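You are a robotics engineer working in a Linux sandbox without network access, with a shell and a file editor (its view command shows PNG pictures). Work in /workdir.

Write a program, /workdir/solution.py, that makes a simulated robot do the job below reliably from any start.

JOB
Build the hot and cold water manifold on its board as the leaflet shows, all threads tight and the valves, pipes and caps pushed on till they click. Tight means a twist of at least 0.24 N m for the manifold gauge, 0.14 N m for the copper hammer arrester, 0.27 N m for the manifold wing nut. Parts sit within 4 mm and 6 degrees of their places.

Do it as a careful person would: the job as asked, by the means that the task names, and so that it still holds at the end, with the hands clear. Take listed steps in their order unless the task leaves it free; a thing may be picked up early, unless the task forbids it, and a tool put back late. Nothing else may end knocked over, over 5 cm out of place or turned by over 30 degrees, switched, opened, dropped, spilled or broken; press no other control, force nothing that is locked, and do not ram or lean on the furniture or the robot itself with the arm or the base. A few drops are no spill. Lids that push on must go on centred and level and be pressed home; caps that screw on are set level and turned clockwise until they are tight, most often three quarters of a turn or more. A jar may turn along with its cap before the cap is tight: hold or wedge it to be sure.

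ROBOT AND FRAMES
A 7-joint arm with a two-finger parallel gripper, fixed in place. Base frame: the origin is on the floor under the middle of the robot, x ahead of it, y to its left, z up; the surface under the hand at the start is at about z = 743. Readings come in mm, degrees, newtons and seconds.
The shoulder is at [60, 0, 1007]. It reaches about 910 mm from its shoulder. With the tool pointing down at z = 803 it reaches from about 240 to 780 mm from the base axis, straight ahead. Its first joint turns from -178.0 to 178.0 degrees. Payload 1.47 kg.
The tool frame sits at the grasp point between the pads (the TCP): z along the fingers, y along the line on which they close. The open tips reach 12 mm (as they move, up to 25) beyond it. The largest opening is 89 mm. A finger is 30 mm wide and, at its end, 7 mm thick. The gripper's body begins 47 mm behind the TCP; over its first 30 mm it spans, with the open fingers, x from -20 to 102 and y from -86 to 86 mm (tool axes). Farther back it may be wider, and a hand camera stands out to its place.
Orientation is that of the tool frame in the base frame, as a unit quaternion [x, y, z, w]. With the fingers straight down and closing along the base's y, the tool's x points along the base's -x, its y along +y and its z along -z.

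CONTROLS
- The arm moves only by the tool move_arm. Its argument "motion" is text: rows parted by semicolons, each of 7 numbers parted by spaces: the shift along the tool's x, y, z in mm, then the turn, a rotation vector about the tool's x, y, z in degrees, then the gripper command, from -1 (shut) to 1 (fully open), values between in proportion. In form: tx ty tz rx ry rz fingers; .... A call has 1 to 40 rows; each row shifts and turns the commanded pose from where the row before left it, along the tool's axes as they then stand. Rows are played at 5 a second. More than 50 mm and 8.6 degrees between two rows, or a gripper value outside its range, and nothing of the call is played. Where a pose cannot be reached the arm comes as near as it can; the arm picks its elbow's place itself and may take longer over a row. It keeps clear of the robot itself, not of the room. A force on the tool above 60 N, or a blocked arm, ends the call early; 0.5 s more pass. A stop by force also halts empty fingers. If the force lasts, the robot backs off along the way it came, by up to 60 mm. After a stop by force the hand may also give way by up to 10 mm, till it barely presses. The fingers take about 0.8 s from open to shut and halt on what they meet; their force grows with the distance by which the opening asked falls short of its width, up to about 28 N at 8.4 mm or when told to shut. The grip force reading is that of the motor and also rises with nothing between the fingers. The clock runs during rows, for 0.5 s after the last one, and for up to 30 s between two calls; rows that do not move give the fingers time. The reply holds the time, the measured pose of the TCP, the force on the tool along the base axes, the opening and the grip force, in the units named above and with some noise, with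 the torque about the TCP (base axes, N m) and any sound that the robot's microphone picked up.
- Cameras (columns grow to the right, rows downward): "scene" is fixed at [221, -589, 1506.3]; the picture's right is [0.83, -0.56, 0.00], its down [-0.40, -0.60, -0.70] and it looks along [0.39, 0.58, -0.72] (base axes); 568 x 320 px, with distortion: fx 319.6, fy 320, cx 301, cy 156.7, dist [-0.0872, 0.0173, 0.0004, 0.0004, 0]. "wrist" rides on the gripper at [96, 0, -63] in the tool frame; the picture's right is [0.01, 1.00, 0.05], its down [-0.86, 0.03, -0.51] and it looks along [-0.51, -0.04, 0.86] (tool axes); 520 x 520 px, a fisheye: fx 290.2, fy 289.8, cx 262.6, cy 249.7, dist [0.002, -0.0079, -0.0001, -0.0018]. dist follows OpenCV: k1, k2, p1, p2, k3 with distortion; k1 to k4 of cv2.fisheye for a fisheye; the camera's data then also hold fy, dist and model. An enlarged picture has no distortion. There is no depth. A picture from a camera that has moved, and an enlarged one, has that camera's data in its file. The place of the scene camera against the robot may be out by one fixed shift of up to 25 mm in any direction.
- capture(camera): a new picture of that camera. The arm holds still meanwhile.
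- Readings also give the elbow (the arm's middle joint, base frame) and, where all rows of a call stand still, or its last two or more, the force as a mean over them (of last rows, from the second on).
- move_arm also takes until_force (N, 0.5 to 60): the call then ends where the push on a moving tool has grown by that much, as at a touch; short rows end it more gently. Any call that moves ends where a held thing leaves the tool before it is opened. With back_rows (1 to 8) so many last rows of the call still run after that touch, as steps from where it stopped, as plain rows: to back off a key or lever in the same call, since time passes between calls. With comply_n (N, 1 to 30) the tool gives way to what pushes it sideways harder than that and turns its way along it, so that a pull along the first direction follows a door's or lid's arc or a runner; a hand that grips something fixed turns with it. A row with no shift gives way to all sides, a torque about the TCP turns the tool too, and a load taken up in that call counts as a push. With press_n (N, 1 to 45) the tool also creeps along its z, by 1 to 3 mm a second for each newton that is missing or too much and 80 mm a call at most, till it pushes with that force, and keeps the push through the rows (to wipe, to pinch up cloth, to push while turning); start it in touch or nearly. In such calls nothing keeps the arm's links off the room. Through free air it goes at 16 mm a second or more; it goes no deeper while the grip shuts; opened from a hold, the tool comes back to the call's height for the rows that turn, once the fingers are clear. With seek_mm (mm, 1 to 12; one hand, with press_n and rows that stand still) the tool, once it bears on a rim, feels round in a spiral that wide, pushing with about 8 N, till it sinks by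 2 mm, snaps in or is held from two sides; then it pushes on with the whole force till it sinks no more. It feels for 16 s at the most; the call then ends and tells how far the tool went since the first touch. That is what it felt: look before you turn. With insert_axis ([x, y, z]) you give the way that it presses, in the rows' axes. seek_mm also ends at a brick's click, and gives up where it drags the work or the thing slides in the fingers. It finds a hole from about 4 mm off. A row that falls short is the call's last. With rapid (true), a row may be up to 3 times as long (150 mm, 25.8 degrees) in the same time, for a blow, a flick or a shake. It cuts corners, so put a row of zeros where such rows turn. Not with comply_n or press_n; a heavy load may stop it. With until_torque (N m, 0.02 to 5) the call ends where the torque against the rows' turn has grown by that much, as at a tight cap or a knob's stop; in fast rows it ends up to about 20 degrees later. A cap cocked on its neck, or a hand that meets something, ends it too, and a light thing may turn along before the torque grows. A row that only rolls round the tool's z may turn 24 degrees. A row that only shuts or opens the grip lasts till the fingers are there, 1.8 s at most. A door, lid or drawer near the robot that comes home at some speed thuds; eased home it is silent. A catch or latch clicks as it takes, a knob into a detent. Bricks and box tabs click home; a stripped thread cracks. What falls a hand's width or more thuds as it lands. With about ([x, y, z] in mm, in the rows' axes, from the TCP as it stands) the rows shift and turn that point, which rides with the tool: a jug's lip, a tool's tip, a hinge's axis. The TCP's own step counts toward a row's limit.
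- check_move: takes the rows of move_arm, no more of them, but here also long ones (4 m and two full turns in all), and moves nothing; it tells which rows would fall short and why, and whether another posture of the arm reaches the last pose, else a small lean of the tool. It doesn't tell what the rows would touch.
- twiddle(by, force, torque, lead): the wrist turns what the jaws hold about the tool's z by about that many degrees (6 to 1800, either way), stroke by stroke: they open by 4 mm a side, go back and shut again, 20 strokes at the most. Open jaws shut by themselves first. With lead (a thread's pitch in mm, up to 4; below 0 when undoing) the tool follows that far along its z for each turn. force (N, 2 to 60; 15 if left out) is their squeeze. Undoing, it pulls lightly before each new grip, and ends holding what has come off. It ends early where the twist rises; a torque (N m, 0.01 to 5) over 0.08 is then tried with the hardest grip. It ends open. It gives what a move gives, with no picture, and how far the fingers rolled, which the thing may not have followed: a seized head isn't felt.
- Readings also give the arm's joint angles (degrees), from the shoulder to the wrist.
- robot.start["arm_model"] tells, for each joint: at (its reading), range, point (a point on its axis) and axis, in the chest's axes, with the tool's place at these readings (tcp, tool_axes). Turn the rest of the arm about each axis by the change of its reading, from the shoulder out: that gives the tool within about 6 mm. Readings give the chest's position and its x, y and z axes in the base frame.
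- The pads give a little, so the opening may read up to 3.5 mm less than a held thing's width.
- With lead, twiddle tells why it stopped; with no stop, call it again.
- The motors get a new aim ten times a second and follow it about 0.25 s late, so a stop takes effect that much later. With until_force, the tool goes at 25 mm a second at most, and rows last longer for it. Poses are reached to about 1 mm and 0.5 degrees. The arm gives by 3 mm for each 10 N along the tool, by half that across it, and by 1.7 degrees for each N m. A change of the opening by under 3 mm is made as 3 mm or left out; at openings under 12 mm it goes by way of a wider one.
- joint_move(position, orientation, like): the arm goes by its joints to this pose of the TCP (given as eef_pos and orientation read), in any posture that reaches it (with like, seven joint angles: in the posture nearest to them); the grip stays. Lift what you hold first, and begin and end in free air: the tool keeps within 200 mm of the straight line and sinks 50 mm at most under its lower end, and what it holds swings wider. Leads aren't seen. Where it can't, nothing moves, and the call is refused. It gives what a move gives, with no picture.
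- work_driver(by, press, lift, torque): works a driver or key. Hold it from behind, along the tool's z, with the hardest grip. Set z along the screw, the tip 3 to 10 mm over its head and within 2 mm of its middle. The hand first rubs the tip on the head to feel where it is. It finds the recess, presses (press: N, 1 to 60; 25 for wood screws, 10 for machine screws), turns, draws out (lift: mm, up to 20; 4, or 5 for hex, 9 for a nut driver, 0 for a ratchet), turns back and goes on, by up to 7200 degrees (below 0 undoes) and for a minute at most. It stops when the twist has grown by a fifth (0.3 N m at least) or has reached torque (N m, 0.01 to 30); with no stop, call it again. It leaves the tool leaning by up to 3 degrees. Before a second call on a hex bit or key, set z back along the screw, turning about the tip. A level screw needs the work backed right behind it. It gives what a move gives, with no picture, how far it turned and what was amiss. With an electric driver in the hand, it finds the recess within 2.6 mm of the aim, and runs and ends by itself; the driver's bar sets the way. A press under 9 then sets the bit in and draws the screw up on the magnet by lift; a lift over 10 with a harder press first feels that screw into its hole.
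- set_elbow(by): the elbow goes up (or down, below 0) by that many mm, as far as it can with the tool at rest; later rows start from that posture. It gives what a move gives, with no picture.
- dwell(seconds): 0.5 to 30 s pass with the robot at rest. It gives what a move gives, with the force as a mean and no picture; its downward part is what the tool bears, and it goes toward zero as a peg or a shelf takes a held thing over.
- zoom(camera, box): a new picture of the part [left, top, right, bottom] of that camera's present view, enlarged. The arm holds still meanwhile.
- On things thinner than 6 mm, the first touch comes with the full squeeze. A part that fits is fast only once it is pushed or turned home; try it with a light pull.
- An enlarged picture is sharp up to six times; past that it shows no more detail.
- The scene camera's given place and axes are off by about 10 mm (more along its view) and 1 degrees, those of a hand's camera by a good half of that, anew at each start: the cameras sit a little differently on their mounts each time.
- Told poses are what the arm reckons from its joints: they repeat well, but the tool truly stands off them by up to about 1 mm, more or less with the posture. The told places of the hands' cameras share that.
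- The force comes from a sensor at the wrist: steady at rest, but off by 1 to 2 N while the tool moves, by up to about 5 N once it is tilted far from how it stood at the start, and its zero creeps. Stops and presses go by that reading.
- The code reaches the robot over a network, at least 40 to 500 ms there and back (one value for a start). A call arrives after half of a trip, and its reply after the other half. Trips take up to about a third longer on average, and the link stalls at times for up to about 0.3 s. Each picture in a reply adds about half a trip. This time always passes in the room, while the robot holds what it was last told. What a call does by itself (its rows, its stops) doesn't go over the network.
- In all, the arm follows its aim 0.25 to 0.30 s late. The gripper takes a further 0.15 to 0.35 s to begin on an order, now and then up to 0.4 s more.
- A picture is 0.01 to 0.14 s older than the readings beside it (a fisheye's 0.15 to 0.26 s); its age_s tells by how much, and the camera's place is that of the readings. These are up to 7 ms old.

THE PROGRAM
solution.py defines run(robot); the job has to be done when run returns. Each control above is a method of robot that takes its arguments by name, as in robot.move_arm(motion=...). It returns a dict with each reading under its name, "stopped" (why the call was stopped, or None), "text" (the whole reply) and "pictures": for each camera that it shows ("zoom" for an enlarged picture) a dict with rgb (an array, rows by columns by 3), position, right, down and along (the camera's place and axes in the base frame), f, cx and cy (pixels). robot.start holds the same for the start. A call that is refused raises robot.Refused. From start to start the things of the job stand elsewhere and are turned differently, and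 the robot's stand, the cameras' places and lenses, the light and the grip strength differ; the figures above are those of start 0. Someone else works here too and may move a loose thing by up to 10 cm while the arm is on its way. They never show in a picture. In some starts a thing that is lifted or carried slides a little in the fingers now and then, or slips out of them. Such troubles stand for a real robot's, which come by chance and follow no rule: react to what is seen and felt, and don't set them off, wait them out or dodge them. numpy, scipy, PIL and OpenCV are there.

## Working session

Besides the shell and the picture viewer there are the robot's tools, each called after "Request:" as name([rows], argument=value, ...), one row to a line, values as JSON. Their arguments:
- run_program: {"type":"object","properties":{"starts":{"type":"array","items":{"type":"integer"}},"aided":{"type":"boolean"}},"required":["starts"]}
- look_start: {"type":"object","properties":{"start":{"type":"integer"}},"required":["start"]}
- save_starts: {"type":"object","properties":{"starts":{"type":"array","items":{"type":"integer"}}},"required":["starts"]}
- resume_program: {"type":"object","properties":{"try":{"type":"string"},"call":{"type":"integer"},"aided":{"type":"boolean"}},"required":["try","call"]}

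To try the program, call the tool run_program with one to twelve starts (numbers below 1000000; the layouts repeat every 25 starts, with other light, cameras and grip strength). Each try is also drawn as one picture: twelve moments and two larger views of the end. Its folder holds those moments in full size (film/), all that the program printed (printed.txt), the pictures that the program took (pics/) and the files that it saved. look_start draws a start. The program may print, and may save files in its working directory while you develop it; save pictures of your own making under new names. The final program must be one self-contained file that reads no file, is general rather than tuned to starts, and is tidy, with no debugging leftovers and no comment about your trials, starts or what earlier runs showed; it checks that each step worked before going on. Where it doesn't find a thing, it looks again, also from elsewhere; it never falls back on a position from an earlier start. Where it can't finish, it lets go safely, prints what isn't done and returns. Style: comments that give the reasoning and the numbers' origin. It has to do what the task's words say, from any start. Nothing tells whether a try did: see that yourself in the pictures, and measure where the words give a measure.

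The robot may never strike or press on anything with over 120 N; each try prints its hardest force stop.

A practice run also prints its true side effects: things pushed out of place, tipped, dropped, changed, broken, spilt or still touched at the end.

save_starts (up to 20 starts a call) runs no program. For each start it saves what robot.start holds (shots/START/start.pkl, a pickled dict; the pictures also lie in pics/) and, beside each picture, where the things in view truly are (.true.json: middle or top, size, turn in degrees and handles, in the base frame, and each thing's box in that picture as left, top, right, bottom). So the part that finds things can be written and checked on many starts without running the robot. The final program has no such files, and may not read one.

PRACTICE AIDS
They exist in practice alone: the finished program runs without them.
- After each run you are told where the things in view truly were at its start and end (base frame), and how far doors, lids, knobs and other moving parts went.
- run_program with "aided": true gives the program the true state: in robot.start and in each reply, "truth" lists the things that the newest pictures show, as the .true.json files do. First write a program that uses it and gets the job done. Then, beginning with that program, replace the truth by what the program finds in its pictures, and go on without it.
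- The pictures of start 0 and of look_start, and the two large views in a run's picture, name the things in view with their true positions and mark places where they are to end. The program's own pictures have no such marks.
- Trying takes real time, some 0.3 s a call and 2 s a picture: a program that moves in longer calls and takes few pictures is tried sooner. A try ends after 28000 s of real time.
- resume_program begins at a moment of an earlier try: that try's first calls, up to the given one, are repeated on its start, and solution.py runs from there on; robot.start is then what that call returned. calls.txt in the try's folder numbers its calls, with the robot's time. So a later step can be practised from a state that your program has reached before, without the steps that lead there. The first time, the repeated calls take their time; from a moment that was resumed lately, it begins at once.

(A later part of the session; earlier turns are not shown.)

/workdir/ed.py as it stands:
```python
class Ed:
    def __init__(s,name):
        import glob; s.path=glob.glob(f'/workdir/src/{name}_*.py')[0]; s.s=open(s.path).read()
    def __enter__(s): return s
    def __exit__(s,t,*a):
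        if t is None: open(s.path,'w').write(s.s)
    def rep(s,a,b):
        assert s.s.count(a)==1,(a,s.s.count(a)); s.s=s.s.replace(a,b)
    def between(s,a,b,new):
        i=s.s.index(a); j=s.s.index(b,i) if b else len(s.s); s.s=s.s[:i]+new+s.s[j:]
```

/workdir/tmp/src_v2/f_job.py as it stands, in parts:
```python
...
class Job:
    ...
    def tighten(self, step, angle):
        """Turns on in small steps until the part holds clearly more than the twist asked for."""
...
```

```bash
cd /workdir && ls runs/028_start104 | head -30; cat runs/028_start104/printed.txt | head -20; sed -n 1,70p runs/028_start104/out.txt | cut -c1-220
```

```text
calls.txt
calls_log.txt
film
film.png
out.txt
pics
pics.pkl
printed.txt
solution.py
states.txt
[47 45] cal [-3.16  6.6   4.28 -0.96  0.09 -0.52] [628.13 -34.66 761.87] y-3.0 t0.0 0.9893
[73 87]   search: new [('cap', 715, 353, 751, 0), ('cap', 718, 167, 751, 0), ('strap', 390, -40, 743, 0), ('strap', 477, 125, 744, 0), ('cap', 723, 303, 751, 0), ('gauge', 618, -410, 751, 0), ('cap', 688, 215, 751, 0), (
[73 87] STEP hot trunk
[77 124]   confirm [ 610.21 -260.62  744.18] y162.8 t0.0 d [0.15 0.34 1.  ] [0.53]
[81 130]   confirm [ 610.3  -260.62  743.92] y162.8 t0.0 d [ 0.09  0.   -0.26] [0.54, 0.46]
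[88 148]   grip [-0.3  -0.16 30.78] d [ 0.12 -0.16  0.2 ] [-0.06 -0.44 -0.06] free 0.58 [-0.43 -0.19  0.53] 
[92 160]   enter True pose [672.51 -36.94 797.59 266.93   0.45   0.04] off [ 0.09 -0.06  0.51 -0.17 -0.03  0.35]
[98 167]   seat True 0.53 [ 0.32 -0.06  0.51] yaw 0.0 tilt 0.3
[98 167] STEP cold trunk
[102 174]   confirm [ 627.69 -337.57  743.99] y166.6 t0.0 d [0.3  0.41 0.87] [0.51]
[106 180]   confirm [ 627.85 -337.66  744.01] y166.6 t0.0 d [ 0.16 -0.09  0.02] [0.52, 0.48]
[115 202]   grip [-6.04 -0.07 30.98] d [-0.17 -0.07  0.1 ] [-0.02 -0.22 -0.01] free 0.55 [-0.62 -0.08  0.29] 
[119 213]   enter True pose [583.83 -36.28 798.13 266.99  18.19  -0.93] off [ 0.37 -0.42  0.87  0.06 -0.22  0.06]
[125 220]   seat True 0.54 [ 0.28 -0.37  0.86] yaw -0.0 tilt 0.2
[125 220] STEP left strap
[127 225]   confirm [391.04 -39.96 743.77] y133.7 t0.0 d [0.65 0.01 0.74] [0.7]
[131 231]   confirm [390.91 -39.95 743.64] y133.8 t0.0 d [-0.12  0.01 -0.13] [0.7, 0.6]
[138 244]   grip [ 0.13 -0.13 27.44] d [ 0.25 -0.13 -0.02] [-0.01 -0.23 -0.06] free 0.56 [-0.42 -0.12  0.05] 
[142 253]   enter True pose [633.69  75.49 817.3  176.93  -0.    -0.23] off [ 0.71  0.31  0.1  -0.02 -0.11  0.23]
[150 263]   seat True 0.63 [0.22 0.14 0.12] yaw -0.0 tilt 0.3
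[150 263] STEP right strap
[152 267]   confirm [476.81 124.58 743.9 ] y163.2 t0.0 d [ 0.07 -0.29  0.05] [0.64]
[156 273]   confirm [476.77 124.41 743.85] y163.2 t0.0 d [-0.04 -0.17 -0.05] [0.63, 0.62]
[163 288]   grip [ 0.39 -0.13 26.86] d [ 0.16 -0.13  0.2 ] [-0.01 -0.07 -0.12] free 0.59 [ 0.14 -0.13  0.28] 
[167 297]   enter True pose [ 621.9  -145.05  816.72  176.87    0.01   -0.07] off [ 0.6   0.55 -0.12 -0.19 -0.12  0.19]
[173 305]   seat True 0.67 [ 0.08  0.61 -0.07] yaw -0.3 tilt 0.1
[173 305] STEP left wing nut
[175 310]   confirm [ 522.61 -438.7   745.69] y99.1 t0.0 d [-0.19 -0.17  2.31] [0.55]
[179 318]   confirm [ 522.67 -438.64  743.54] y99.0 t0.0 d [ 0.06  0.06 -2.15] [0.52, 0.49]
[188 336]   grip [-0.34 -0.18 28.25] d [ 0.19 -0.18  0.09] [-0.03 -0.23 -0.19] free 0.56 [ 1.86 -0.17 -1.3 ] 
[192 344]   enter True pose [634.19  75.76 832.46 251.8    0.23  -0.05] off [-0.19 -0.16  9.34 -0.03 -0.14  0.12]
[312 587]   tighten True 0.42 [633.9   75.5  833.2   79.45  -0.16   0.01]
[320 596]   seat True 0.43 [-0.09 -0.03  0.25] yaw 103.5 tilt 0.3
[320 596] STEP right wing nut
[324 605]   confirm [ 397.65 -393.39  744.48] y126.2 t0.0 d [0.24 0.1  1.24] [0.56]
[328 611]   confirm [ 397.66 -393.43  743.52] y126.2 t0.0 d [ 0.01 -0.04 -0.96] [0.56, 0.42]
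[337 629]   grip [-6.2  -0.13 30.82] d [ 0.06 -0.13 -0.14] [ 0.01 -0.06 -0.15] free 0.53 [ 1.43 -0.1  -1.32] 
[341 637]   enter True pose [ 619.71 -147.49  835.43  221.84   12.08  -13.43] off [-0.01  0.09  9.27  0.06 -0.15 -0.  ]
[458 860]   tighten True 0.45 [ 622.3  -144.8   832.6   251.2    -0.16    0.03]
[464 867]   seat True 0.45 [-0.22 -0.15 -0.08] yaw 95.3 tilt 0.6
[464 867] STEP gauge
[468 880]   confirm [ 619.09 -409.99  751.39] y-3.2 t0.0 d [ 0.6  -0.06  0.06] [0.7]
[472 887]   confirm [ 619.05 -409.95  751.33] y-2.8 t0.0 d [-0.04  0.05 -0.06] [0.7, 0.57]
[484 912]   grip [ 0.19 -0.14 47.15] d [-0.09 -0.14 -0.01] [ 0.02  0.06 -0.01] free 0.64 [-0.19 -0.14  0.04] 
[489 922]   enter True pose [587.61  28.58 849.62 237.04  -0.06   0.02] off [-0.21  0.12  5.98 -0.07 -0.25  0.07]
[554 1069]   tighten True 0.39 [587.7   28.9  849.2  248.24   0.16  -0.03]
[560 1076]   seat True 0.68 [-0.08  0.09 -0.42] yaw 1.4 tilt 0.1
[560 1076] STEP arrester
[564 1083]   confirm [ 682.08 -426.29  751.83] y-3.0 t0.0 d [0.14 0.24 1.2 ] [0.53]
[568 1088]   confirm [ 682.12 -426.32  751.  ] y-4.3 t0.0 d [ 0.04 -0.03 -0.83] [0.54, 0.5]
[579 1111]   grip [-13.03  -0.07  74.63] d [-0.01 -0.07  0.33] [-0.03 -0.05 -0.04] free 0.57 [ 0.01 -0.08  0.5 ] 
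[584 1119]   enter True pose [674.6   21.63 877.85 237.02  10.13  -6.53] off [0.2  0.17 5.75 0.08 0.22 0.  ]
[643 1245]   tighten True 0.27 [675.9   24.3  877.7  248.9   -0.22   0.12]
[649 1252]   seat True 0.49 [-0.09 -0.02 -0.6 ] yaw 2.0 tilt 0.1
[649 1252] STEP hot valve 1
[651 1256]   confirm [573.23 238.71 751.94] y-93.1 t0.0 d [-0.27 -0.33  0.73] [0.68]
[657 1264]   confirm [573.39 238.78 751.51] y-92.8 t0.0 d [ 0.17  0.07 -0.43] [0.65, 0.6]
[668 1287]   grip [-0.56  4.54 56.18] d [ 0.19  0.31 -0.02] [ 0.04 -0.42 -0.02] free 0.61 [ 0.17  0.31 -0.09] 
[673 1298]   enter True pose [667.67 -41.57 858.78 266.96   0.41  -0.06] off [ 0.23 -0.03 11.22  0.04 -0.01  0.13]
[679 1307]   ! push/bear_down  ['heard: snap'] F [6.6, -1.4, 11.2]
[686 1317]   seat True 0.66 [-0.45 -0.04 -1.15] yaw -0.1 tilt 0.4
[686 1317] STEP hot valve 2
[688 1324]   confirm [593.98 280.74 752.63] y-99.3 t0.0 d [-0.19  0.21  1.75] [0.59]
[692 1330]   confirm [594.18 280.83 751.34] y-98.9 t0.0 d [ 0.2   0.09 -1.28] [0.58, 0.65]
[703 1351]   grip [ 0.31 -0.06 56.  ] d [ 0.16 -0.06 -0.15] [-0.07 -0.13  0.03] free 0.60 [ 0.19 -0.07 -0.22] 
[708 1361]   enter True pose [668.67 -97.91 858.93 167.04   0.04  -0.15] off [ 0.53  0.31 10.87  0.33  0.16 -0.11]
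[714 1370]   ! push/bear_down  ['heard: snap'] F [5.1, -2.4, 12.8]
[721 1379]   seat True 0.68 [-0.01  0.18 -1.07] yaw 1.2 tilt 0.2
[721 1379] STEP cold valve 1
[723 1384]   confirm [570.45 184.92 751.94] y-93.1 t0.0 d [-0.05  0.2   1.15] [0.57]
```

```bash
cd /workdir && cat src/z_dev.py build.py; cat src/b_kit.py
```

```text
# ---- development wrapper (not part of the final program)
import pickle as _pk, time as _tm, traceback as _tb, json as _js
np.set_printoptions(precision=2, suppress=True, linewidth=250)
_OUT = open('out.txt', 'w'); _CALLS = open('calls_log.txt', 'w'); _PICS = open('pics.pkl', 'wb'); _N = [0, 0.0]
def _log(*a): print('[%d %.0f]' % tuple(_N), *a, file=_OUT, flush=True)
_print = print
def print(*a, **k): _print(*a, **k) if k else _log('PRINT', *a)
def _f(fr): return '%s y%.1f t%.1f' % (fr.p.round(2), fr.yaw, fr.tilt)
class _Spy:
    def __init__(s, r): s.r = r; s.start = r.start; s.Refused = r.Refused; s.last = r.start
    def __getattr__(s, name):
        def call(**k):
            rep = getattr(s.r, name)(**k); _N[0] += 1
            if 'eef_pos' in rep:
                _N[1] = rep['clock']; s.last = rep
                extra = [l for l in rep['text'].split('\n') if not l.startswith(('clock', 'eef', 'orient', 'wrist_f', 'ft_', 'opening', 'grasp_f', 'joint', 'elbow', 'chest', 'stopped', 'mean f'))]
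                pose = pose_of(Frame(rep['eef_pos'], Rotation.from_quat(rep['orientation']).as_matrix()), rep['joint angles'][6])
                who = '/'.join(f.name for f in [f for f in _tb.extract_stack() if f.name not in ('g', '_dropper')][-4:-2])
                print(_N[0], rep['clock'], who, pose.round(1).tolist(), 'F', rep['wrist_force'], 'T', rep['ft_torque'], 'w', rep['opening'], 'J', *[round(j) for j in rep['joint angles']], (rep['stopped'] or '').replace('stopped in row', 'r').replace('the force on the tool', 'F')[:50], extra or '', file=_CALLS, flush=True)
                if [e for e in extra if 'stops so far' not in e] or (rep['stopped'] and 'asked' not in rep['stopped']): _log('  !', who, rep['stopped'] or '', extra, 'F', rep['wrist_force'])
            return rep
        return call
def _wrap(cls, name, after=None, before=None):
    f = getattr(cls, name)
    def g(s, *a, **k):
        b = before(s, *a) if before else None
        try: r = f(s, *a, **k)
        except Mishap as e:
            if not hasattr(e, 'told'): e.told = 1; _log('  MISHAP in', name, e)
            raise
        if after: after(s, r, b, *a)
        return r
    setattr(cls, name, g)
def _view(s, r, b, reply):
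    pic = dict(next(iter(reply['pictures'].values()))); pic['rgb'] = cv2.imencode('.png', pic['rgb'])[1]
    _pk.dump(dict(n=_N[0], who=[f.name for f in _tb.extract_stack() if f.name != 'g'][-5:-1], pic=pic, mount=(s.mount.p, s.mount.R), opening=s.opening, fix=s.correction, truth=reply.get('truth'), state=_JOB[0] and _state(_JOB[0])), _PICS); _PICS.flush()
_wrap(Hand, 'view', _view)
_bf = best_fit; _S = [0]
def best_fit(*a, **k):
    r = _bf(*a, **k); _S[0] = r; return r
def _state(job):
    b = job.bench; P = lambda p: (p.kind.name, p.frame.p.tolist(), p.frame.R.tolist())
    return dict(fix=job.hand.correction.tolist(), board=(b.board.p.tolist(), b.board.R.tolist()), scale=float(b.scale), loose=[P(p) for p in b.loose], fitted={k: P(p) for k, p in b.fitted.items() if k != 'board'}, held=b.held and P(b.held), mount=(job.hand.mount.p.tolist(), job.hand.mount.R.tolist()))
def _do(s, step):
    _log('STEP', step.name); open('states.txt', 'a').write(_js.dumps([_N[0], step.name, _state(s)]) + '\n')
_wrap(Bench, 'find_board', lambda s, r, b: _log('cal', r[0], _f(r[1]), round(r[2], 4)))
_wrap(Bench, 'search', lambda s, r, b, *a: _log('  search: new', [(p.kind.name, *p.frame.p.round().astype(int).tolist(), round(p.frame.tilt)) for p in s.loose if p not in b], 'missing', {k.name: s.missing(k) for k in s.kinds.values() if s.missing(k)}), lambda s, *a: list(s.loose))
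_wrap(Job, 'do', None, _do)
_wrap(Job, 'confirm', lambda s, r, b, part, views: _log('  confirm', _f(part.frame), 'd', part.frame.p - b.p, [round(agreement(part.shape, part.frame, [v]), 2).__float__() for v in views]), lambda s, part, v: part.frame)
_wrap(Job, 'measure_grip', lambda s, r, b: _log('  grip', s.bench.held.frame.p, 'd', s.bench.held.frame.p - b.p, turn_vector(s.bench.held.frame.R @ b.R.T), 'free %.2f' % _S[0][0], _S[0][1].p - b.p, 'SLID' if _S[0][1] is s.bench.held.frame else ''), lambda s: s.bench.held.frame)
_wrap(Job, 'enter', lambda s, r, b, step, pose: _log('  enter', r, 'pose', pose, 'off', s.hand.pose - pose))
_wrap(Job, 'tighten', lambda s, r, b, *a: _log('  tighten', r, s.hand.twist, s.hand.pose))
_wrap(Job, 'look_at_seat', lambda s, r, b, step: _log('  seat', bool(r), '%.2f' % _S[0][0], _S[0][1].p - s.seat(step).p, 'yaw %.1f tilt %.1f' % (wrap((r.frame if r else _S[0][1]).yaw - s.seat(step).yaw), _S[0][1].tilt)))
for _n in ('pick', 'insert', 'screw', 'check', 'let_go'): _wrap(Job, _n)
_wrap(Job, 'push_with_fingertips', None, lambda s, *a: _log('  FINGERTIPS'))
_wrap(Bench, 'free_place', lambda s, r, b: _log('  place', r, 'tilt %.0f from %.0f' % ((frame_of(r) @ s.held.frame).tilt, (s.hand.frame @ s.held.frame).tilt), 'w', s.hand.opening))
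_CFG = dict(drop={}, fast=False, seed=0)
_SK = set(); _leaflet = leaflet; leaflet = lambda: [x for x in _leaflet() if x.name not in _SK]
_jdo = Job.do; _ARM = [None]; _JOB = [None]; _DICE = []
def _skip(s, step):
    _JOB[0] = s
    if not _DICE: _DICE.append(np.random.default_rng(int(s.bench.board.p.sum() * 100) + _CFG['seed']))
    if step.base not in s.bench.fitted: _SK.add(step.name); return
    _ARM[0] = int(_DICE[0].integers(0, 24)) if _DICE[0].random() < _CFG['drop'].get(step.kind.split()[-1], 0) else None
    try: _jdo(s, step)
    except Mishap as e:
        _log('SKIPPED', step.name, e); _print('SKIPPED', step.name, e)
        if step.joint == 'lay' or not _CFG['drop']: raise
        _SK.add(step.name)
        s.bench.fitted.update({'junk%d' % id(p): p for p in s.bench.loose if not p.standing and p.kind.name == step.kind}); s.bench.loose = [p for p in s.bench.loose if p not in s.bench.fitted.values()]
Job.do = _skip
_play = Hand.play
def _dropper(s, rows, **o):
    if _ARM[0] is not None and _JOB[0].bench.held and any(f.name == 'travel' for f in _tb.extract_stack()):
        if _ARM[0] < len(rows):
            k, _ARM[0] = _ARM[0], None; g = 2 * min(s.opening + 25, 89) / 89 - 1
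            s.read(s.robot.move_arm(motion='; '.join(' '.join('%.4f' % v for v in [*r, -1 if i < k else g]) for i, r in enumerate((rows + [STILL] * 5)[:k + 5]))))
            s.resync(); _play(s, [STILL] * 6); _log('  DROPPED', k, s.pose); raise Mishap('dropped')
        _ARM[0] -= len(rows)
    return _play(s, rows, **o)
_ffind = Job.find; _NF = {}
def _find(s, name):
    if _NF.get(name): raise Mishap('none')
    try: return _ffind(s, name)
    except Mishap: _NF[name] = 1; raise
Job.find = _find
_run = run
_RESUME = None
def run(robot):
    global leaflet
    if _CFG['drop']: Hand.play = _dropper
    if _CFG['fast']:
        def quick(s, step, part): s.hand.grip(60); s.rise()
        Job.screw = quick; ck = Job.check
        Job.check = lambda s, step: s.bench.fitted.update({step.name: s.bench.released}) if step.joint == 'screw' else ck(s, step)
    if _RESUME:
        st = _RESUME; F = lambda p, R: Frame(p, np.array(R)); full = leaflet()
        def fb(s): s.hand.mounts = [F(*st['mount'])] * 20; s.hand.width = s.hand.opening; return np.array(st['fix']), F(*st['board']), st['scale']
        Bench.find_board = fb; sv = Bench.survey
        def first(s, *a):
            Bench.survey = sv; s.loose = [Part(s.kinds[n], F(p, R)) for n, p, R in st['loose']]; s.fitted.update({k: Part(s.kinds[n], F(p, R)) for k, (n, p, R) in st['fitted'].items()}); [p.rivals.append((1, p.frame)) for p in s.loose]
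        Bench.survey = first; leaflet = lambda: [x for x in [x for x in full if x.name not in st['fitted']][:st.get('count', 99)] if x.name not in _SK]
    try: _run(_Spy(robot))
    finally: _log('END cpu %.0f' % _tm.process_time())
"""python3 build.py [final | resume RUN STEPNAME [count]]"""
import sys,glob,json
s=''.join(open(f).read() for f in sorted(glob.glob('/workdir/src/[a-y]_*.py')))
if sys.argv[1:2]!=['final']:
    d=open('/workdir/src/z_dev.py').read()
    if sys.argv[1:2]==['resume']:
        n,_,st=[x for x in map(json.loads,open(f'/workdir/runs/{sys.argv[2]}/states.txt')) if x[1]==sys.argv[3]][0]
        if sys.argv[4:]: st['count']=int(sys.argv[4])
        own=sum(1 for l in open(f'/workdir/runs/{sys.argv[2]}/calls.txt') if l[0].isdigit())-int(open(f'/workdir/runs/{sys.argv[2]}/out.txt').readlines()[-1][1:].split()[0])
        d=d.replace('_RESUME = None','_RESUME = '+repr(st)); print('resume at call',n+own)
    import os
    if os.environ.get('CFG'): d+='\n_CFG.update(%s)\n'%os.environ['CFG']
    s+=d
open('/workdir/solution.py','w').write(s); compile(s,'solution.py','exec')
# -------------------------------------------------------------------------------- the kit
# Sizes are measured from close pictures of the parts. A whole kit is larger or smaller by a
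# few percent, which the board tells. Heights count from a part's foot.

BOARD_THICK, TRAY_THICK = 18.4, 8.0
LABELS = np.array([[15.9, 0, 0], [-76.8, 0, 0]])  # HOT and COLD; x runs from cold to hot.
TRUNK_X, SADDLE_Y, SADDLE_FLOOR, STUD_TOP = 44.72, 111.62, 5.0, 57.4
PORT_X, PORT_TOP, STUBS_X, STUB_TOP = -61.77, 47.2, (5.02, 61.5), 53.3  # Along a trunk.
VALVE_TOP, PIPE_TOP = 54.2, 70.0


def stud(y=0.0):
    return STEEL, lathe((4, 4), (4, STUD_TOP - 1), (3, STUD_TOP), at=(0, y), sides=16)


def board_shape(scale=1.0):
    solids = [(ANY, block(span(89), span(164.1), (-BOARD_THICK, 0)))]
    marks = [(colour, block(span(7.8, at[0]), span(24.75), [0])[[0, 1, 3, 2]])
             for colour, at in zip((RED, BLUE), LABELS)]
    for end in (-1, 1):
        y = end * SADDLE_Y
        solids += [stud(y), (DARK, block(span(70.2), span(14.5, y), (0, 3.6)))]
        for x in span(TRUNK_X):
            solids.append((DARK, block(span(11.6, x), (end * 139.2, end * 144.6), (0, 21.7))))
            solids += [(DARK, block(span(3.15, wall), span(13.6, y), (0, 21.4)))
                       for wall in span(18.95, x)]
        marks += [(ANY, lathe((3.07, 1.5), at=(x, end * 152.3), sides=12)) for x in span(77.3)]
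    return Shape(solids, marks, 2.5, scale)


def trunk_shape(colour, scale):
    solids = [(colour, block(span(133), span(14.5), (0, 29.3)))]
    for x, r, top, metal in [(PORT_X, 6.1, PORT_TOP, BRASS)] + [(x, 7.8, STUB_TOP, COPPER)
                                                                for x in STUBS_X]:
        solids += [(metal, lathe((r, 34.4), (r, top - 0.95), (r - 0.95, top), at=(x, 0))),
                   (BRASS, lathe((12.7, 29.3), (12.7, 33.4), (11.7, 34.4), at=(x, 0), sides=6,
                                 start=30))]
    return Shape(solids, (), 3.0, scale)


def strap_shape(scale):
    solids = [(STEEL, block(span(11), span(67.4), (7.7, 15)))]
    solids += [(STEEL, block(span(11), span(2.9, y), (0, 8))) for y in span(64.5)]
    return Shape(solids, [(HOLE, lathe((4.24, 15), sides=36))], 2.5, scale)


def nut_shape(scale):
    solids = [(STEEL, lathe((8.9, 0), (8.9, 12.4)))]
    solids += [(STEEL, block(span(5.85, x), span(2.4), (5.4, 21.4))) for x in span(14.35)]
    return Shape(solids, [(HOLE, lathe((4.23, z))) for z in (0, 12.4)], 1.2, scale)


def socket():
    """The threaded foot and the neck of gauge and arrester."""
    return [(BRASS, lathe((11.2, 0), (11.2, 15))), (BRASS, lathe((7.9, 14), (7.9, 24)))]


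def gauge_shape(scale):
    case = DARK, lathe((24.82, 23.3), (24.82, 43.35), (23.82, 44.35), sides=48)
    marks = [(WHITE, lathe((22.53, 44.35), sides=48)), (ANY, lathe((6.5, 0)))]
    return Shape([case, *socket()], marks, 1.8, scale)


def arrester_shape(scale):
    chamber = COPPER, lathe((8.6, 22), (14.32, 28.6), (14.32, 82.6), (13.7, 84.6), (10, 90))
    return Shape([chamber, *socket()], [(ANY, lathe((6.5, 0)))], 1.8, scale)


def valve_shape(colour, scale):
    solids = [(DARK, lathe((13.7, 1.2), (13.7, 5.4))), (colour, lathe((13.7, 37.3), (13.7, 53.4))),
              (BRASS, lathe((12.4, 0), (13.4, 1.2), (13.4, 20))),
              (BRASS, lathe((13.4, 20), (13.4, 37.4), sides=6, start=30)),
              (BRASS, lathe((13.75, 53.3), (13.75, 53.7), (13.2, VALVE_TOP))),
              (colour, block(span(5.2), (-22.3, -18.2), (12.6, 43.3)))]
    shape = Shape(solids, [(ANY, lathe((9.2, z))) for z in (0, VALVE_TOP)], 1.5, scale)
    shape.handle = Shape(solids[-1:], (), 0.8, scale)
    return shape


def pipe_shape(colour, scale):
    solids = [(colour, lathe((6.9, 0), (7.84, 1), (7.84, PIPE_TOP - 0.8), (7.04, PIPE_TOP))),
              (STEEL, lathe((10.3, 18.5), (10.3, 24.8)))]
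    return Shape(solids, [(HOLE, lathe((5.64, z))) for z in (0, PIPE_TOP)], 1.3, scale)


def cap_shape(scale):
    solids = [(BRASS, lathe((12.47, 0), (12.47, 21.3), (9, 24.3))),
              (DARK, lathe((12.75, 1.2), (12.75, 5.4)))]
    return Shape(solids, [(ANY, lathe((r, 0))) for r in (8.1, 9.3)], 1.3, scale)


def rack_shape(scale):
    """The cups and pegs on the tray. They are looked for only so that the fingers avoid them."""
    ys = (np.arange(4) - 1.5) * 54.9
    solids = [(STEEL, lathe((13, 0), (13, 14.3), at=(0, y))) for y in ys]
    solids += [(ANY, lathe((5.9, 0), (5.9, 10), at=(-74.6, y), sides=16)) for y in ys]
    return Shape(solids, [(ANY, lathe((8.5, 14.3), at=(0, y))) for y in ys], 1.8, scale)


# count: how many the kit has. period: the turn after which it looks the same; 0 if its turn is
# of no account. tips: how high on it the fingertips end, enough to clear what stands beside its
# seat. grips: the tool's yaws against the part's own. falls: the turns about its x and y that
# lay it on its other faces; from the first of them it can be stood up in one grip.
Kind = namedtuple("Kind", "name shape count period tips grips falls", defaults=[1, 0, 0, (), ()])


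def kit(scale):
    anyhow, over = range(0, 360, 15), [(90, 0), (180, 0)]
    by_handle = [0, 180] + [side + off for side in (90, 270) for off in (-20, -10, 0, 10, 20)]
    kinds = [Kind("rack", rack_shape(scale)),
             Kind("strap", strap_shape(scale), 2, 180, 2.5, (90, 270), over + [(0, 90)]),
             Kind("wing nut", nut_shape(scale), 2, 180, 3.5, (0, 90, 180, 270), over + [(126, 0)]),
             Kind("gauge", gauge_shape(scale), 1, 0, 24.0, anyhow, over + [(60, 0)]),
             Kind("arrester", arrester_shape(scale), 1, 0, 52.0, anyhow, over),
             Kind("cap", cap_shape(scale), 4, 0, 2.5, anyhow, over)]
    for word, colour in (("red", RED), ("blue", BLUE)):
        trunk, valve = trunk_shape(colour, scale), valve_shape(colour, scale)
        kinds += [Kind(f"{word} trunk", trunk, 1, 360, 6.0, (0, 180), [(90, 0), (-90, 0)]),
                  Kind(f"{word} valve", valve, 2, 360, 32.0, by_handle, [(0, 90), (0, 180)]),
                  Kind(f"{word} pipe", pipe_shape(colour, scale), 2, 0, 36.0, anyhow, over)]
    return {kind.name: kind._replace(tips=kind.tips * scale) for kind in kinds}


# base: the step whose part carries this one. seat, yaw: where on that its foot belongs.
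# travel: how far above the seat it first meets the base. slack: how far above the seat it may
# come to rest once it has entered. joint: how it is made fast. torque: the twist asked for.
Step = namedtuple("Step", "name kind base seat yaw travel slack joint torque", defaults=[0])


def leaflet():
    """The leaflet's steps. Red goes by the HOT label, the threaded ports point to the left,
    and the valves' handles to the front. The low gauge precedes the tall arrester, which the
    leaflet shows in the same panel, so that the hand has room to turn it."""
    lines = (("hot", "red", TRUNK_X), ("cold", "blue", -TRUNK_X))
    ends = (("left", SADDLE_Y), ("right", -SADDLE_Y))
    outlets = [(line, colour, number, x) for line, colour, _ in lines
               for number, x in enumerate(STUBS_X, 1)]
    steps = [Step(f"{line} trunk", f"{colour} trunk", "board", (x, 0, SADDLE_FLOOR), -90,
                  16.7, 2.5, "lay") for line, colour, x in lines]
    steps += [Step(f"{end} strap", "strap", "board", (0, y, 28.3), 90, 21.4, 2.5, "lay")
              for end, y in ends]
    steps += [Step(f"{end} wing nut", "wing nut", "board", (0, y, 42.8), 0, 14.6, 11, "screw", 0.27)
              for end, y in ends]
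    steps += [Step(name, name, base, (PORT_X, 0, PORT_TOP - 12), 0, 12, 8.5, "screw", torque)
              for name, base, torque in (("gauge", "cold trunk", 0.24),
                                         ("arrester", "hot trunk", 0.14))]
    steps += [Step(f"{line} valve {n}", f"{colour} valve", f"{line} trunk",
                   (x, 0, STUB_TOP - 18), 0, 18, 14, "push") for line, colour, n, x in outlets]
    steps += [Step(f"{line} pipe {n}", f"{colour} pipe", f"{line} valve {n}",
                   (0, 0, VALVE_TOP - 18), 0, 18, 14, "push") for line, colour, n, _ in outlets]
    steps += [Step(f"{line} cap {n}", "cap", f"{line} pipe {n}",
                   (0, 0, PIPE_TOP - 16.7), 0, 16.7, 13, "push") for line, _, n, _ in outlets]
    return steps


def hand_solids(opening):
    """Body, camera, wrist and fingers of the hand, in the tool frame."""
    across = span(76 + opening / 9)
    return [block((-24, 45), across, (-77, -47)), block(span(45), across, (-160, -77)),
            block((45, 118), span(22), (-120, -45)), lathe((62, -300), (62, -160), sides=12),
            *finger_solids(opening)]


def finger_solids(opening):
    gap, tip, solids = opening / 2, fingertip(opening), []
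    for side in ([1, 1, 1], [1, -1, 1]):
        knuckle = np.vstack([block(span(19), (gap + 2, gap + 21), [tip - 38]),
                             block(span(21), (gap + 2, gap + 43), [-47])])
        solids += [side * block(span(15), (gap, gap + 7.5), (tip - 17, tip)),
                   side * block(span(15), (gap, gap + 12.5), (tip - 43, tip - 16)), side * knuckle]
    return solids


def fingertip(opening):
    """How far the fingertips stand beyond the TCP. They swing on links of 55 mm."""
    return np.sqrt(55.0 ** 2 - (opening / 2 - 8.94) ** 2) - 30.0
```

```bash
cd /workdir && python3 - <<'E'
from ed import Ed
with Ed('f') as e:
    e.rep('self.tighten(step, 3 if winged else 1)','self.tighten(step, 3 if winged else 0.5)')
    e.rep('''        """Turns on in small steps until the part holds clearly more than the twist asked for."""
        hand = self.hand
        for _ in range(60):
''','''        """Turns on in small steps until the part holds clearly more than the twist asked for.
        At a thread's end each degree adds 0.6 N m, unless wings give by prising the pads apart."""
        hand = self.hand
        for _ in range(100):
''')
E
cat src/e_bench.py; CFG="dict(drop={'cap':.4,'valve':.3,'pipe':.3,'nut':.5,'gauge':.6,'arrester':.6,'strap':.6,'trunk':.4},fast=True,seed=3)" python3 build.py
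```

```text
# ------------------------------------------------------------------------------ the bench

# off: how far the fingers stay from their usual place on the part, to clear something beside it.
Grasp = namedtuple("Grasp", "pose width off", defaults=[0])


class Part:
    """A thing of some kind, where it was last seen."""

    def __init__(self, kind, frame):
        self.kind, self.shape, self.frame = kind, kind.shape, frame
        self.rivals = []  # Merit and frame of the ways in which it may lie, the best one first.

    @property
    def middle(self):
        return self.frame(self.shape.middle)

    @property
    def points(self):
        return self.frame(np.vstack([self.shape.skin, self.shape.corners]))

    @property
    def solids(self):
        turned = [(planes[:, :3] @ self.frame.R.T, planes[:, 3]) for planes in self.shape.solids]
        return [np.c_[normals, offsets - normals @ self.frame.p] for normals, offsets in turned]

    @property
    def standing(self):
        return self.frame.tilt < 10

    def note_rivals(self, finds):
        """Keeps the different ways in which a search has seen it, for close views to decide.
        From above, a round part on its head may look like one on its foot, so that is added."""
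        ways = [(merit, other.frame) for merit, other in finds
                if other.kind is self.kind and (other is self or other.overlaps(self))]
        if not self.kind.period:
            ways.append((0.75 * ways[0][0], self.frame @ Frame(UP * self.shape.height, turn(180))))
        for merit, frame in ways:
            if all(frame.R[:, 2] @ known.R[:, 2] < 0.9 for _, known in self.rivals):
                self.rivals.append((merit, frame))

    def refit(self, guesses, views, blockers):
        """Takes the frame that fits the views best, and tells how well. A part that seems to
        stand is held to stand straight, unless a tilt fits clearly better."""
        score, self.frame = best_fit(self.shape, guesses, views, (3, 3, 3, 6, 6, 8), blockers)
        if self.frame.tilt < 25:
            plumb = Frame(self.middle, turn(z=self.frame.yaw)) @ Frame(-self.shape.middle)
            straight, plumb = best_fit(self.shape, [plumb], views, (3, 3, 3, 0, 0, 8), blockers)
            if straight > 0.85 * score:
                self.frame = plumb
        self.find_handle(views, blockers)
        return agreement(self.shape, self.frame, views, blockers)

    def find_handle(self, views, blockers):
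        """Turns a valve about its axis to where its handle shows; its body hardly tells."""
        handle, blockers = self.shape.handle, blockers + self.solids[:-1]
        if handle:
            best = max((self.frame @ Frame(R=turn(z=spin)) for spin in range(0, 360, 6)),
                       key=lambda f: sum(likeness(handle, f, v, blockers, 1) or 0 for v in views))
            spin, = adjust(handle, views, lambda x, _: best @ Frame(R=turn(z=x[0])), [4], FINE,
                           blockers)
            self.frame = best @ Frame(R=turn(z=spin))

    def overlaps(self, other):
        apart, names = np.linalg.norm(self.middle - other.middle), (self.kind.name, other.kind.name)
        if "rack" in names or apart > self.shape.radius + other.shape.radius:
            return False
        gap = min(outside(a.points, b.solids).min() for a, b in ((self, other), (other, self)))
        return gap < -3 or apart < 12 and "board" not in names

    def pinch(self, tips):
        """The grasp with the fingertips at that frame, but centred on what lies between them."""
        x, y, z = (tips.inverse() @ self.frame)(self.shape.points).T
        y = y[(abs(x) < 15) & (abs(y) < FULLY_OPEN / 2) & (z < 0) & (z > -37)]
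        low, high = y.min(initial=0), y.max(initial=0)
        tcp = Frame((0, (low + high) / 2, -fingertip(high - low)))
        return Grasp(pose_of(tips @ tcp), high - low)

    def holds(self, tips, width):
        """Whether fingers that end there still get nearly that width between their pads."""
        return self.pinch(tips.moved(3 * UP)).width > 0.85 * width

    def grasps(self):
        for tips in self.standing_tips() if self.standing else self.lying_tips():
            usual, aside = self.pinch(tips), unit(tips.R[:, 0] * [1, 1, 0])
            yield usual
            # To stay over the tray's edge takes 6, over the board's 14.
            for off, way in ((6, UP), (14, UP), (9, aside), (9, -aside)):
                if self.holds(tips.moved(off * way), usual.width):
                    yield self.pinch(tips.moved(off * way))._replace(off=off)

    def standing_tips(self):
        """Frames of the fingertips for grasps from above. To reach far, or past something tall,
        the tool leans about the line on which the fingers close, which keeps the pads flat."""
        for yaw, wish in product(self.kind.grips, (0, -18, 18)):
            for lean in [wish] if wish else sorted(range(-34, 35, 2), key=abs):
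                R = self.frame.R @ turn(z=yaw) @ DOWN @ turn(y=lean)
                dip = 15 * abs(R[2, 0])  # Of the fingertips' lower corners.
                pads = self.frame(UP * (max(self.kind.tips, 2.5 + dip) + 12))
                tips = Frame(pads + 12 * R[:, 2], R)
                if in_reach(shifted(self.pinch(tips).pose, 45 * UP)):
                    yield tips
                    break

    def lying_tips(self):
        """Those for grasps across or along a fallen part, down to 2 over its floor."""
        ahead, points = bearing(self.frame.R[:, 2 if self.frame.tilt < 160 else 0]), self.points
        floor, shares = points[:, 2].min() + 2, (0.5, 0.7, 0.9, 0.2)
        for yaw, lean, share in product(range(0, 360, 90), range(-60, 61, 12), shares):
            R = turn(z=ahead + yaw) @ DOWN @ turn(y=lean)
            pads = self.frame(UP * share * self.shape.height)
            depth = min(12, (floor + 15 * abs(R[2, 0]) - pads[2]) / R[2, 2])
            tips = Frame(pads + depth * R[:, 2], R)
            pose, width, _ = self.pinch(tips)
            if depth > 0 and 4 < width < 72 and in_reach(pose) and in_reach(shifted(pose, 45 * UP)):
                hand = [frame_of(pose)(solid) for solid in hand_solids(width)]
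                if (np.vstack(hand)[:, 2].min() > floor - 0.5
                        and outside(points, map(faces, hand[:3])).min() > 4):
                    yield tips

    def best_rest(self, width):
        """For a held part: a cost, and the best frame for it on a floor at the origin.

        Best is upright, or tilted so little that it tips onto its foot. If the hand would meet
        the floor or lean by over 80 degrees for that, the part is laid ready for another grip.
        """
        tool, corners, centre = self.frame.inverse(), self.shape.corners, self.shape.skin.mean(0)
        hand, lean = tool(np.vstack(hand_solids(width + 9))), swing(tool.R[:, 2], -UP)
        rim = ConvexHull((corners[corners[:, 2] == 0] - centre)[:, :2]).equations
        slender = centre[2] * (rim[:, :2] @ np.cross(UP, unit(lean))[:2] / rim[:, 2]).max()
        tipping = np.degrees(np.arctan2(1, slender)) * unit(lean)
        rests = [(150 * share, 0, turn(*share * tipping)) for share in np.linspace(0, 0.9, 13)]
        rests += [(400, 9, turn(*self.kind.falls[0]) @ turn(z=spin))
                  for spin in range(0, 360, 180 if self.kind.period else 15)]
        options = []
        for cost, most, R in rests + [(1000, np.inf, turn(*lean))]:
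            heights, leaning = corners @ R[2], angle_between(R @ tool.R[:, 2], -UP)
            floor = min(heights.min(), (hand @ R[2]).min() - 1.5)
            gap = heights.min() - floor  # The fingers are wider than a small part is thick.
            level = abs(R[2] @ tool.R[:, 1]) < 0.4  # Or the lower finger would flip it.
            if leaning < 80 and gap <= most and level:
                cost += leaning / 5 + 10 * gap + np.ptp(heights)
                options.append((cost, Frame(-floor * UP, R)))
        return min(options, key=lambda option: option[0])


def around(points, margin):
    """Points that enclose the given ones with a margin."""
    return (np.reshape(points, (-1, 1, 3)) + margin * np.r_[np.eye(3), -np.eye(3)]).reshape(-1, 3)


class Bench:
    """Knows what stands where, and takes the hand from place to place clear of it."""

    # Points to look from, in the board's frame: they cover the bench to both sides and in front.
    LOOKOUTS = [(-125, 0), (-125, -190), (-115, -350), (55, -350), (75, -210), (40, 0),
                (55, 200), (55, 350), (-100, 350), (-110, 190)]

    def __init__(self, hand):
        self.hand = hand
        self.loose, self.fitted, self.held = [], {}, None  # The held part is in the tool frame.
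        self.released = None  # The present step's part, where it has left the hand.
        self.doubted, self.lost = [], None  # Finds that came to nothing; the part last lost.
        hand.correction, self.board, self.scale = self.find_board()
        self.table = self.board.p[2] - BOARD_THICK * self.scale
        self.kinds = kit(self.scale)
        self.fitted["board"] = Part(Kind("board", board_shape(self.scale)), self.board)
        self.sides, self.fences = span(np.inf), np.zeros((0, 3))
        self.survey(self.standing_ways)
        self.make_fences()

    def find_board(self):
        """Looks at the board from all sides. Turns of the wrist tell where the camera sits on
        it, shifts tell the board's size, and leans tell the camera's place along the tool."""
        hand, height = self.hand, 743 + BOARD_THICK  # The task's rough height, as a first guess.
        hand.settle(np.r_[540, 0, height + 240, 180, 0, 0])

        def stand(eye, yaw, lean=(0, 0)):
            pose = np.r_[0, 0, 0, yaw, lean]
            hand.go(reachable(shifted(pose, eye - frame_of(pose)(hand.eye))), still=0)
            hand.settle(hand.aim)
            hand.wait(3)

        for x, y in ((620, 0), (560, 150), (560, -150), (480, 0)):
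            stand(np.array([x, y, height + 290]), 180, (0, -19))
            wide, close = [hand.picture()], []
            labels = find_labels(wide[0], height)
            if labels is None:
                continue
            board = Frame(labels[0], turn(z=bearing(labels[0] - labels[1]))) @ Frame(-LABELS[0])
            for eye, yaw, lean in (((0, 110, 250), 270, 0), ((0, -40, 260), 270, 25),
                                   ((40, 120, 230), 200, 0), ((40, -120, 230), 160, 0),
                                   ((0, -110, 250), 90, 0), ((0, 40, 260), 90, -25)):
                stand(board(eye), yaw, (lean, 0))
                wide.append(hand.picture())
                close += [hand.close_up(board(block(span(85), (side * 90, side * 165), [10])))
                          for side in (-1, 1) if yaw in (90, 270) or side * eye[1] > 0]
            try:
                return calibrate(wide, close, height)
            except Mishap as mishap:
                print(f"Looking for the board again: {mishap}.")
        raise Mishap("the board was not found")

    def make_fences(self):
        """Sets points on the nearest places that the leaflet and others' things may take.

        The leaflet stands behind the board and leans back by 30 degrees; to the sides, whatever
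        lies beyond the outermost part of the kit is not ours.
        """
        ys = [self.board.inverse()(part.middle)[1] for part in self.loose] + [-200, 200]
        right, left = self.sides = min(ys) - 50, max(ys) + 50
        card = [(105 + 0.57 * z, y, z) for y in range(-220, 221, 20) for z in range(0, 280, 15)]
        others = [(x, y, z) for x in range(-280, 280, 20) for z in range(0, 81, 20)
                  for gap in range(0, 120, 20) for y in (right - gap, left + gap)]
        self.fences = self.board(card + others) - UP * BOARD_THICK

    def astray(self, part):
        """Whether a part seems to have fallen beyond the fences, among things that look alike."""
        x, y, _ = self.board.inverse()(part.middle)
        within = self.sides[0] < y < self.sides[1] and (x < 125 or abs(y) > 250)
        return not (within or part.standing)

    @property
    def parts(self):
        return [*self.fitted.values(), *self.loose]

    def obstacles(self, *ignored):
        return np.vstack([part.points for part in self.parts if part not in ignored])

    def blockers(self, point, *ignored):
        """The solids that may hide something at the point from the camera."""
        return [solid for part in self.parts if part not in ignored
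                and np.linalg.norm((part.middle - point)[:2]) < part.shape.radius + 90
                for solid in part.solids]

    def missing(self, kind):
        return kind.count - sum(part.kind is kind for part in self.parts)

    def doubt(self, parts):
        self.doubted += parts
        self.loose = [part for part in self.loose if part not in parts]

    def survey(self, ways, shift=(0, 0), least=RECOGNISED):
        spots = self.board(np.c_[np.add(self.LOOKOUTS, shift), np.zeros(len(self.LOOKOUTS))])
        self.search(self.look_down(spots), self.board((-70, 0, 0)), (330, 530), [ways], least)

    def search_near(self, point, spin=0, least=RECOGNISED):
        """Searches a little farther around the point than a thing may have been moved."""
        spots = point + lathe((75, 0), sides=4, start=spin + 180)
        spots[:, 0] = np.clip(spots[:, 0], 370, self.board.p[0] + 90)  # From robot to leaflet.
        rounds = [self.lying_ways, self.odd_ways]
        self.search(self.look_down(spots), point, (135, 135), rounds, least)

    def lose(self, part):
        self.lost = part
        self.search_near(part.middle)

    def look_down(self, spots):
        views = []
        self.hand.width = FULLY_OPEN
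        for spot in spots:
            # Leaned like this, the camera has the spot in the middle of its free view.
            self.stand_over(spot, np.r_[0, 0, self.table + 170, 180, 0, -19])
            views.append(self.hand.picture())
        return views

    def turns(self, kind, tilts):
        step = min(20, 380 / kind.shape.radius)  # The ends are then off by 3 mm at most.
        return [turn(z=self.board.yaw + yaw) @ turn(*tilt) for tilt in tilts
                for yaw in np.arange(0, 360 if sum(tilt) % 180 else max(kind.period, 1), step)]

    def standing_ways(self, kind):
        """The turns and floors of a part that stands on the bench or on a tray."""
        return self.turns(kind, [(0, 0)]), self.table + self.scale * np.r_[0, TRAY_THICK]

    def lying_ways(self, kind):
        """Those of a part on any of its faces, on the board too."""
        return (self.turns(kind, [(0, 0), *kind.falls]),
                self.table + self.scale * np.r_[0, TRAY_THICK, BOARD_THICK])

    def odd_ways(self, kind):
        """Those of a part that lies on others or leans against them."""
        if kind.shape.radius > 55:
            tilts = [(0, 0), *kind.falls, *lathe((12, 0), sides=4)[:, :2]]
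        else:
            tilts = [(tilt, 0) for tilt in (0, 25, 50, 70, 90, 110, 130, 155, 180)]
        return self.turns(kind, tilts), self.table + np.arange(0, 64, 7)

    def search(self, views, middle, half, rounds, least):
        """Forgets the parts that are gone from the views, and finds the missing ones in them."""
        for part in list(self.loose):
            near = nearest_views(views, part.middle, 4)
            if len(near) > 1 and part.kind.grips and agreement(
                    part.shape, part.frame, near, self.blockers(part.middle, part)) < RECOGNISED:
                self.loose.remove(part)
        area, found = (*span(half[0], middle[0]), *span(half[1], middle[1])), []
        for ways in rounds:
            for kind in filter(self.missing, self.kinds.values()):
                guesses = proposals(kind.shape, *ways(kind), views, area, 4 * kind.count + 16)
                if self.lost and self.lost.kind is kind:
                    guesses.append(self.lost.frame)
                for guess in guesses:
                    part = Part(kind, guess)
                    near = nearest_views(views, part.middle, 4)
                    if near and not any(map(part.overlaps, self.parts)):
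                        # What is seen only at a slant is more easily mistaken.
                        steep = unit(near[0].camera.p - part.middle)[2]
                        score = part.refit([guess], near, self.blockers(guess.p))
                        found.append((score * steep * self.credit(part), part))
            # A doubtful find waits for the next round, which may explain it better.
            enough = least if ways is rounds[-1] else CERTAIN
            found.sort(key=lambda entry: -entry[0])
            for score, part in found:
                if (score > enough and self.missing(part.kind)
                        and not any(map(part.overlaps, self.parts))):
                    self.loose.append(part)
                    part.note_rivals([entry for entry in found if entry[0] > 0.6 * score])

    def credit(self, part):
        """How likely a find is in itself. It is less so if it would float or be sunk, if it is
        astray or far from where a part was lost, and each time that it came to nothing."""
        low = part.points[:, 2].min() - self.table
        others = self.fitted["board"].solids + self.blockers(part.middle, part)
        gap = np.abs([low, low - TRAY_THICK * self.scale, outside(part.points, others).min()]).min()
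        far = np.linalg.norm((part.middle - (self.lost or part).middle)[:2])
        doubts = sum(other.kind is part.kind and other.frame.R[:, 2] @ part.frame.R[:, 2] > 0.9
                     and other.overlaps(part) for other in self.doubted)
        doubts += 2 * ramp(gap, 2, 6) + 2 * self.astray(part) + 1.2 * ramp(far, 150, 350)
        return 0.7 ** doubts

    def safe_height(self, start, goal):
        """The height of the TCP at which the hand and its load pass over all on the way."""
        things = np.vstack([self.obstacles(), self.fences[self.fences[:, 2] < self.table + 85]])
        solids = hand_solids(self.hand.opening) + hand_solids(max(self.hand.width, 20))
        solids += [self.held.points + 15 * UP] if self.held else []  # A load may slide down.
        height = 0
        for pose in np.linspace(start, goal, 12):
            distance = np.linalg.norm(things[:, :2] - pose[:2], axis=1)
            for solid in solids:
                points = solid @ frame_of(pose).R.T
                near = distance < np.linalg.norm(points[:, :2], axis=1).max() + 40
                top = things[near, 2].max(initial=self.table + 40)
                height = max(height, top + 20 - points[:, 2].min())
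        return height

    def travel(self, goal):
        """Goes up and across to the goal, or to a safe height over it."""
        hand, way = self.hand, [self.hand.aim, goal]
        if abs(goal[3] - hand.aim[3]) > 30 or abs(goal[1] - hand.aim[1]) > 110:
            # Turns and long ways keep away from the leaflet, and a load goes round the work.
            back = -150 if self.held else 20
            way[1:1] = [shifted(pose, self.board.R[:, 0]
                                * min(0, back - self.board.inverse()(pose[:3])[0])) for pose in way]
        legs = [self.safe_height(a, b) for a, b in zip(way, way[1:])]
        heights = np.maximum([0] + legs, legs + [0])
        hand.go(*[reachable(shifted(pose, UP * max(0, height - pose[2])))
                  for pose, height in zip(way, heights)], still=4)
        if abs(hand.reply["joint angles"][2]) > 12:
            hand.settle(hand.aim)

    def stand_over(self, point, pose):
        """Keeps the pose's attitude and least height, and puts the camera right over the point."""
        self.travel(shifted(pose, (point - frame_of(pose)(self.hand.eye)) * [1, 1, 0]))

    def crowding(self, pose, opening, things):
        """A cost for a hand that comes down to the pose: 0 if it clears everything by 10 mm."""
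        solids, cost = [faces(solid) for solid in hand_solids(opening)], 0
        far = 150 + 3 * np.linalg.norm(pose[4:])
        for points, weight in ((things, 1.0), (self.fences, 0.2)):
            points = points[np.linalg.norm(points[:, :2] - pose[:2], axis=1) < far]
            points = points[points[:, 2] > pose[2] - 32]
            gap = min(outside(frame_of(shifted(pose, UP * up)).inverse()(points), solids)
                      .min(initial=10) for up in (0, 25))
            cost += weight * ((10 - gap) ** 2 + 300 * ramp(gap, 1.5, 0))
        return cost

    def free_place(self):
        """The pose at which the held part is best set down, in front of the board."""
        held, things, options = self.held, self.obstacles(), []
        _, rest = held.best_rest(self.hand.opening)
        for x, y in product((-160, -210), range(-180, 181, 60)):
            spot = self.board((x, y, -BOARD_THICK * self.scale))
            room = np.linalg.norm(things[:, :2] - spot[:2], axis=1).min() - held.shape.radius
            for yaw in range(0, 360, 20):
                frame = Frame(spot, turn(z=yaw)) @ rest
                pose = pose_of(frame @ held.frame.inverse())
                if in_reach(pose) and in_reach(shifted(pose, 150 * UP)):
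                    strain = abs(posture(pose)[0][4:] - (0, 80, 0)) @ (0.1, 0.3, 0.1)
                    # What is laid down is easiest to stand up if it lies across the arm.
                    along = abs(frame.R[:, 2] @ outward(spot))
                    options.append((strain + 40 * along - min(room, 70), pose))
        if not options:
            raise Mishap("there is no place to set the part down")
        options.sort(key=lambda option: option[0])
        return min(options[:40], key=lambda option: option[0] + self.crowding(
            option[1], self.hand.opening + 30, things))[1]
```

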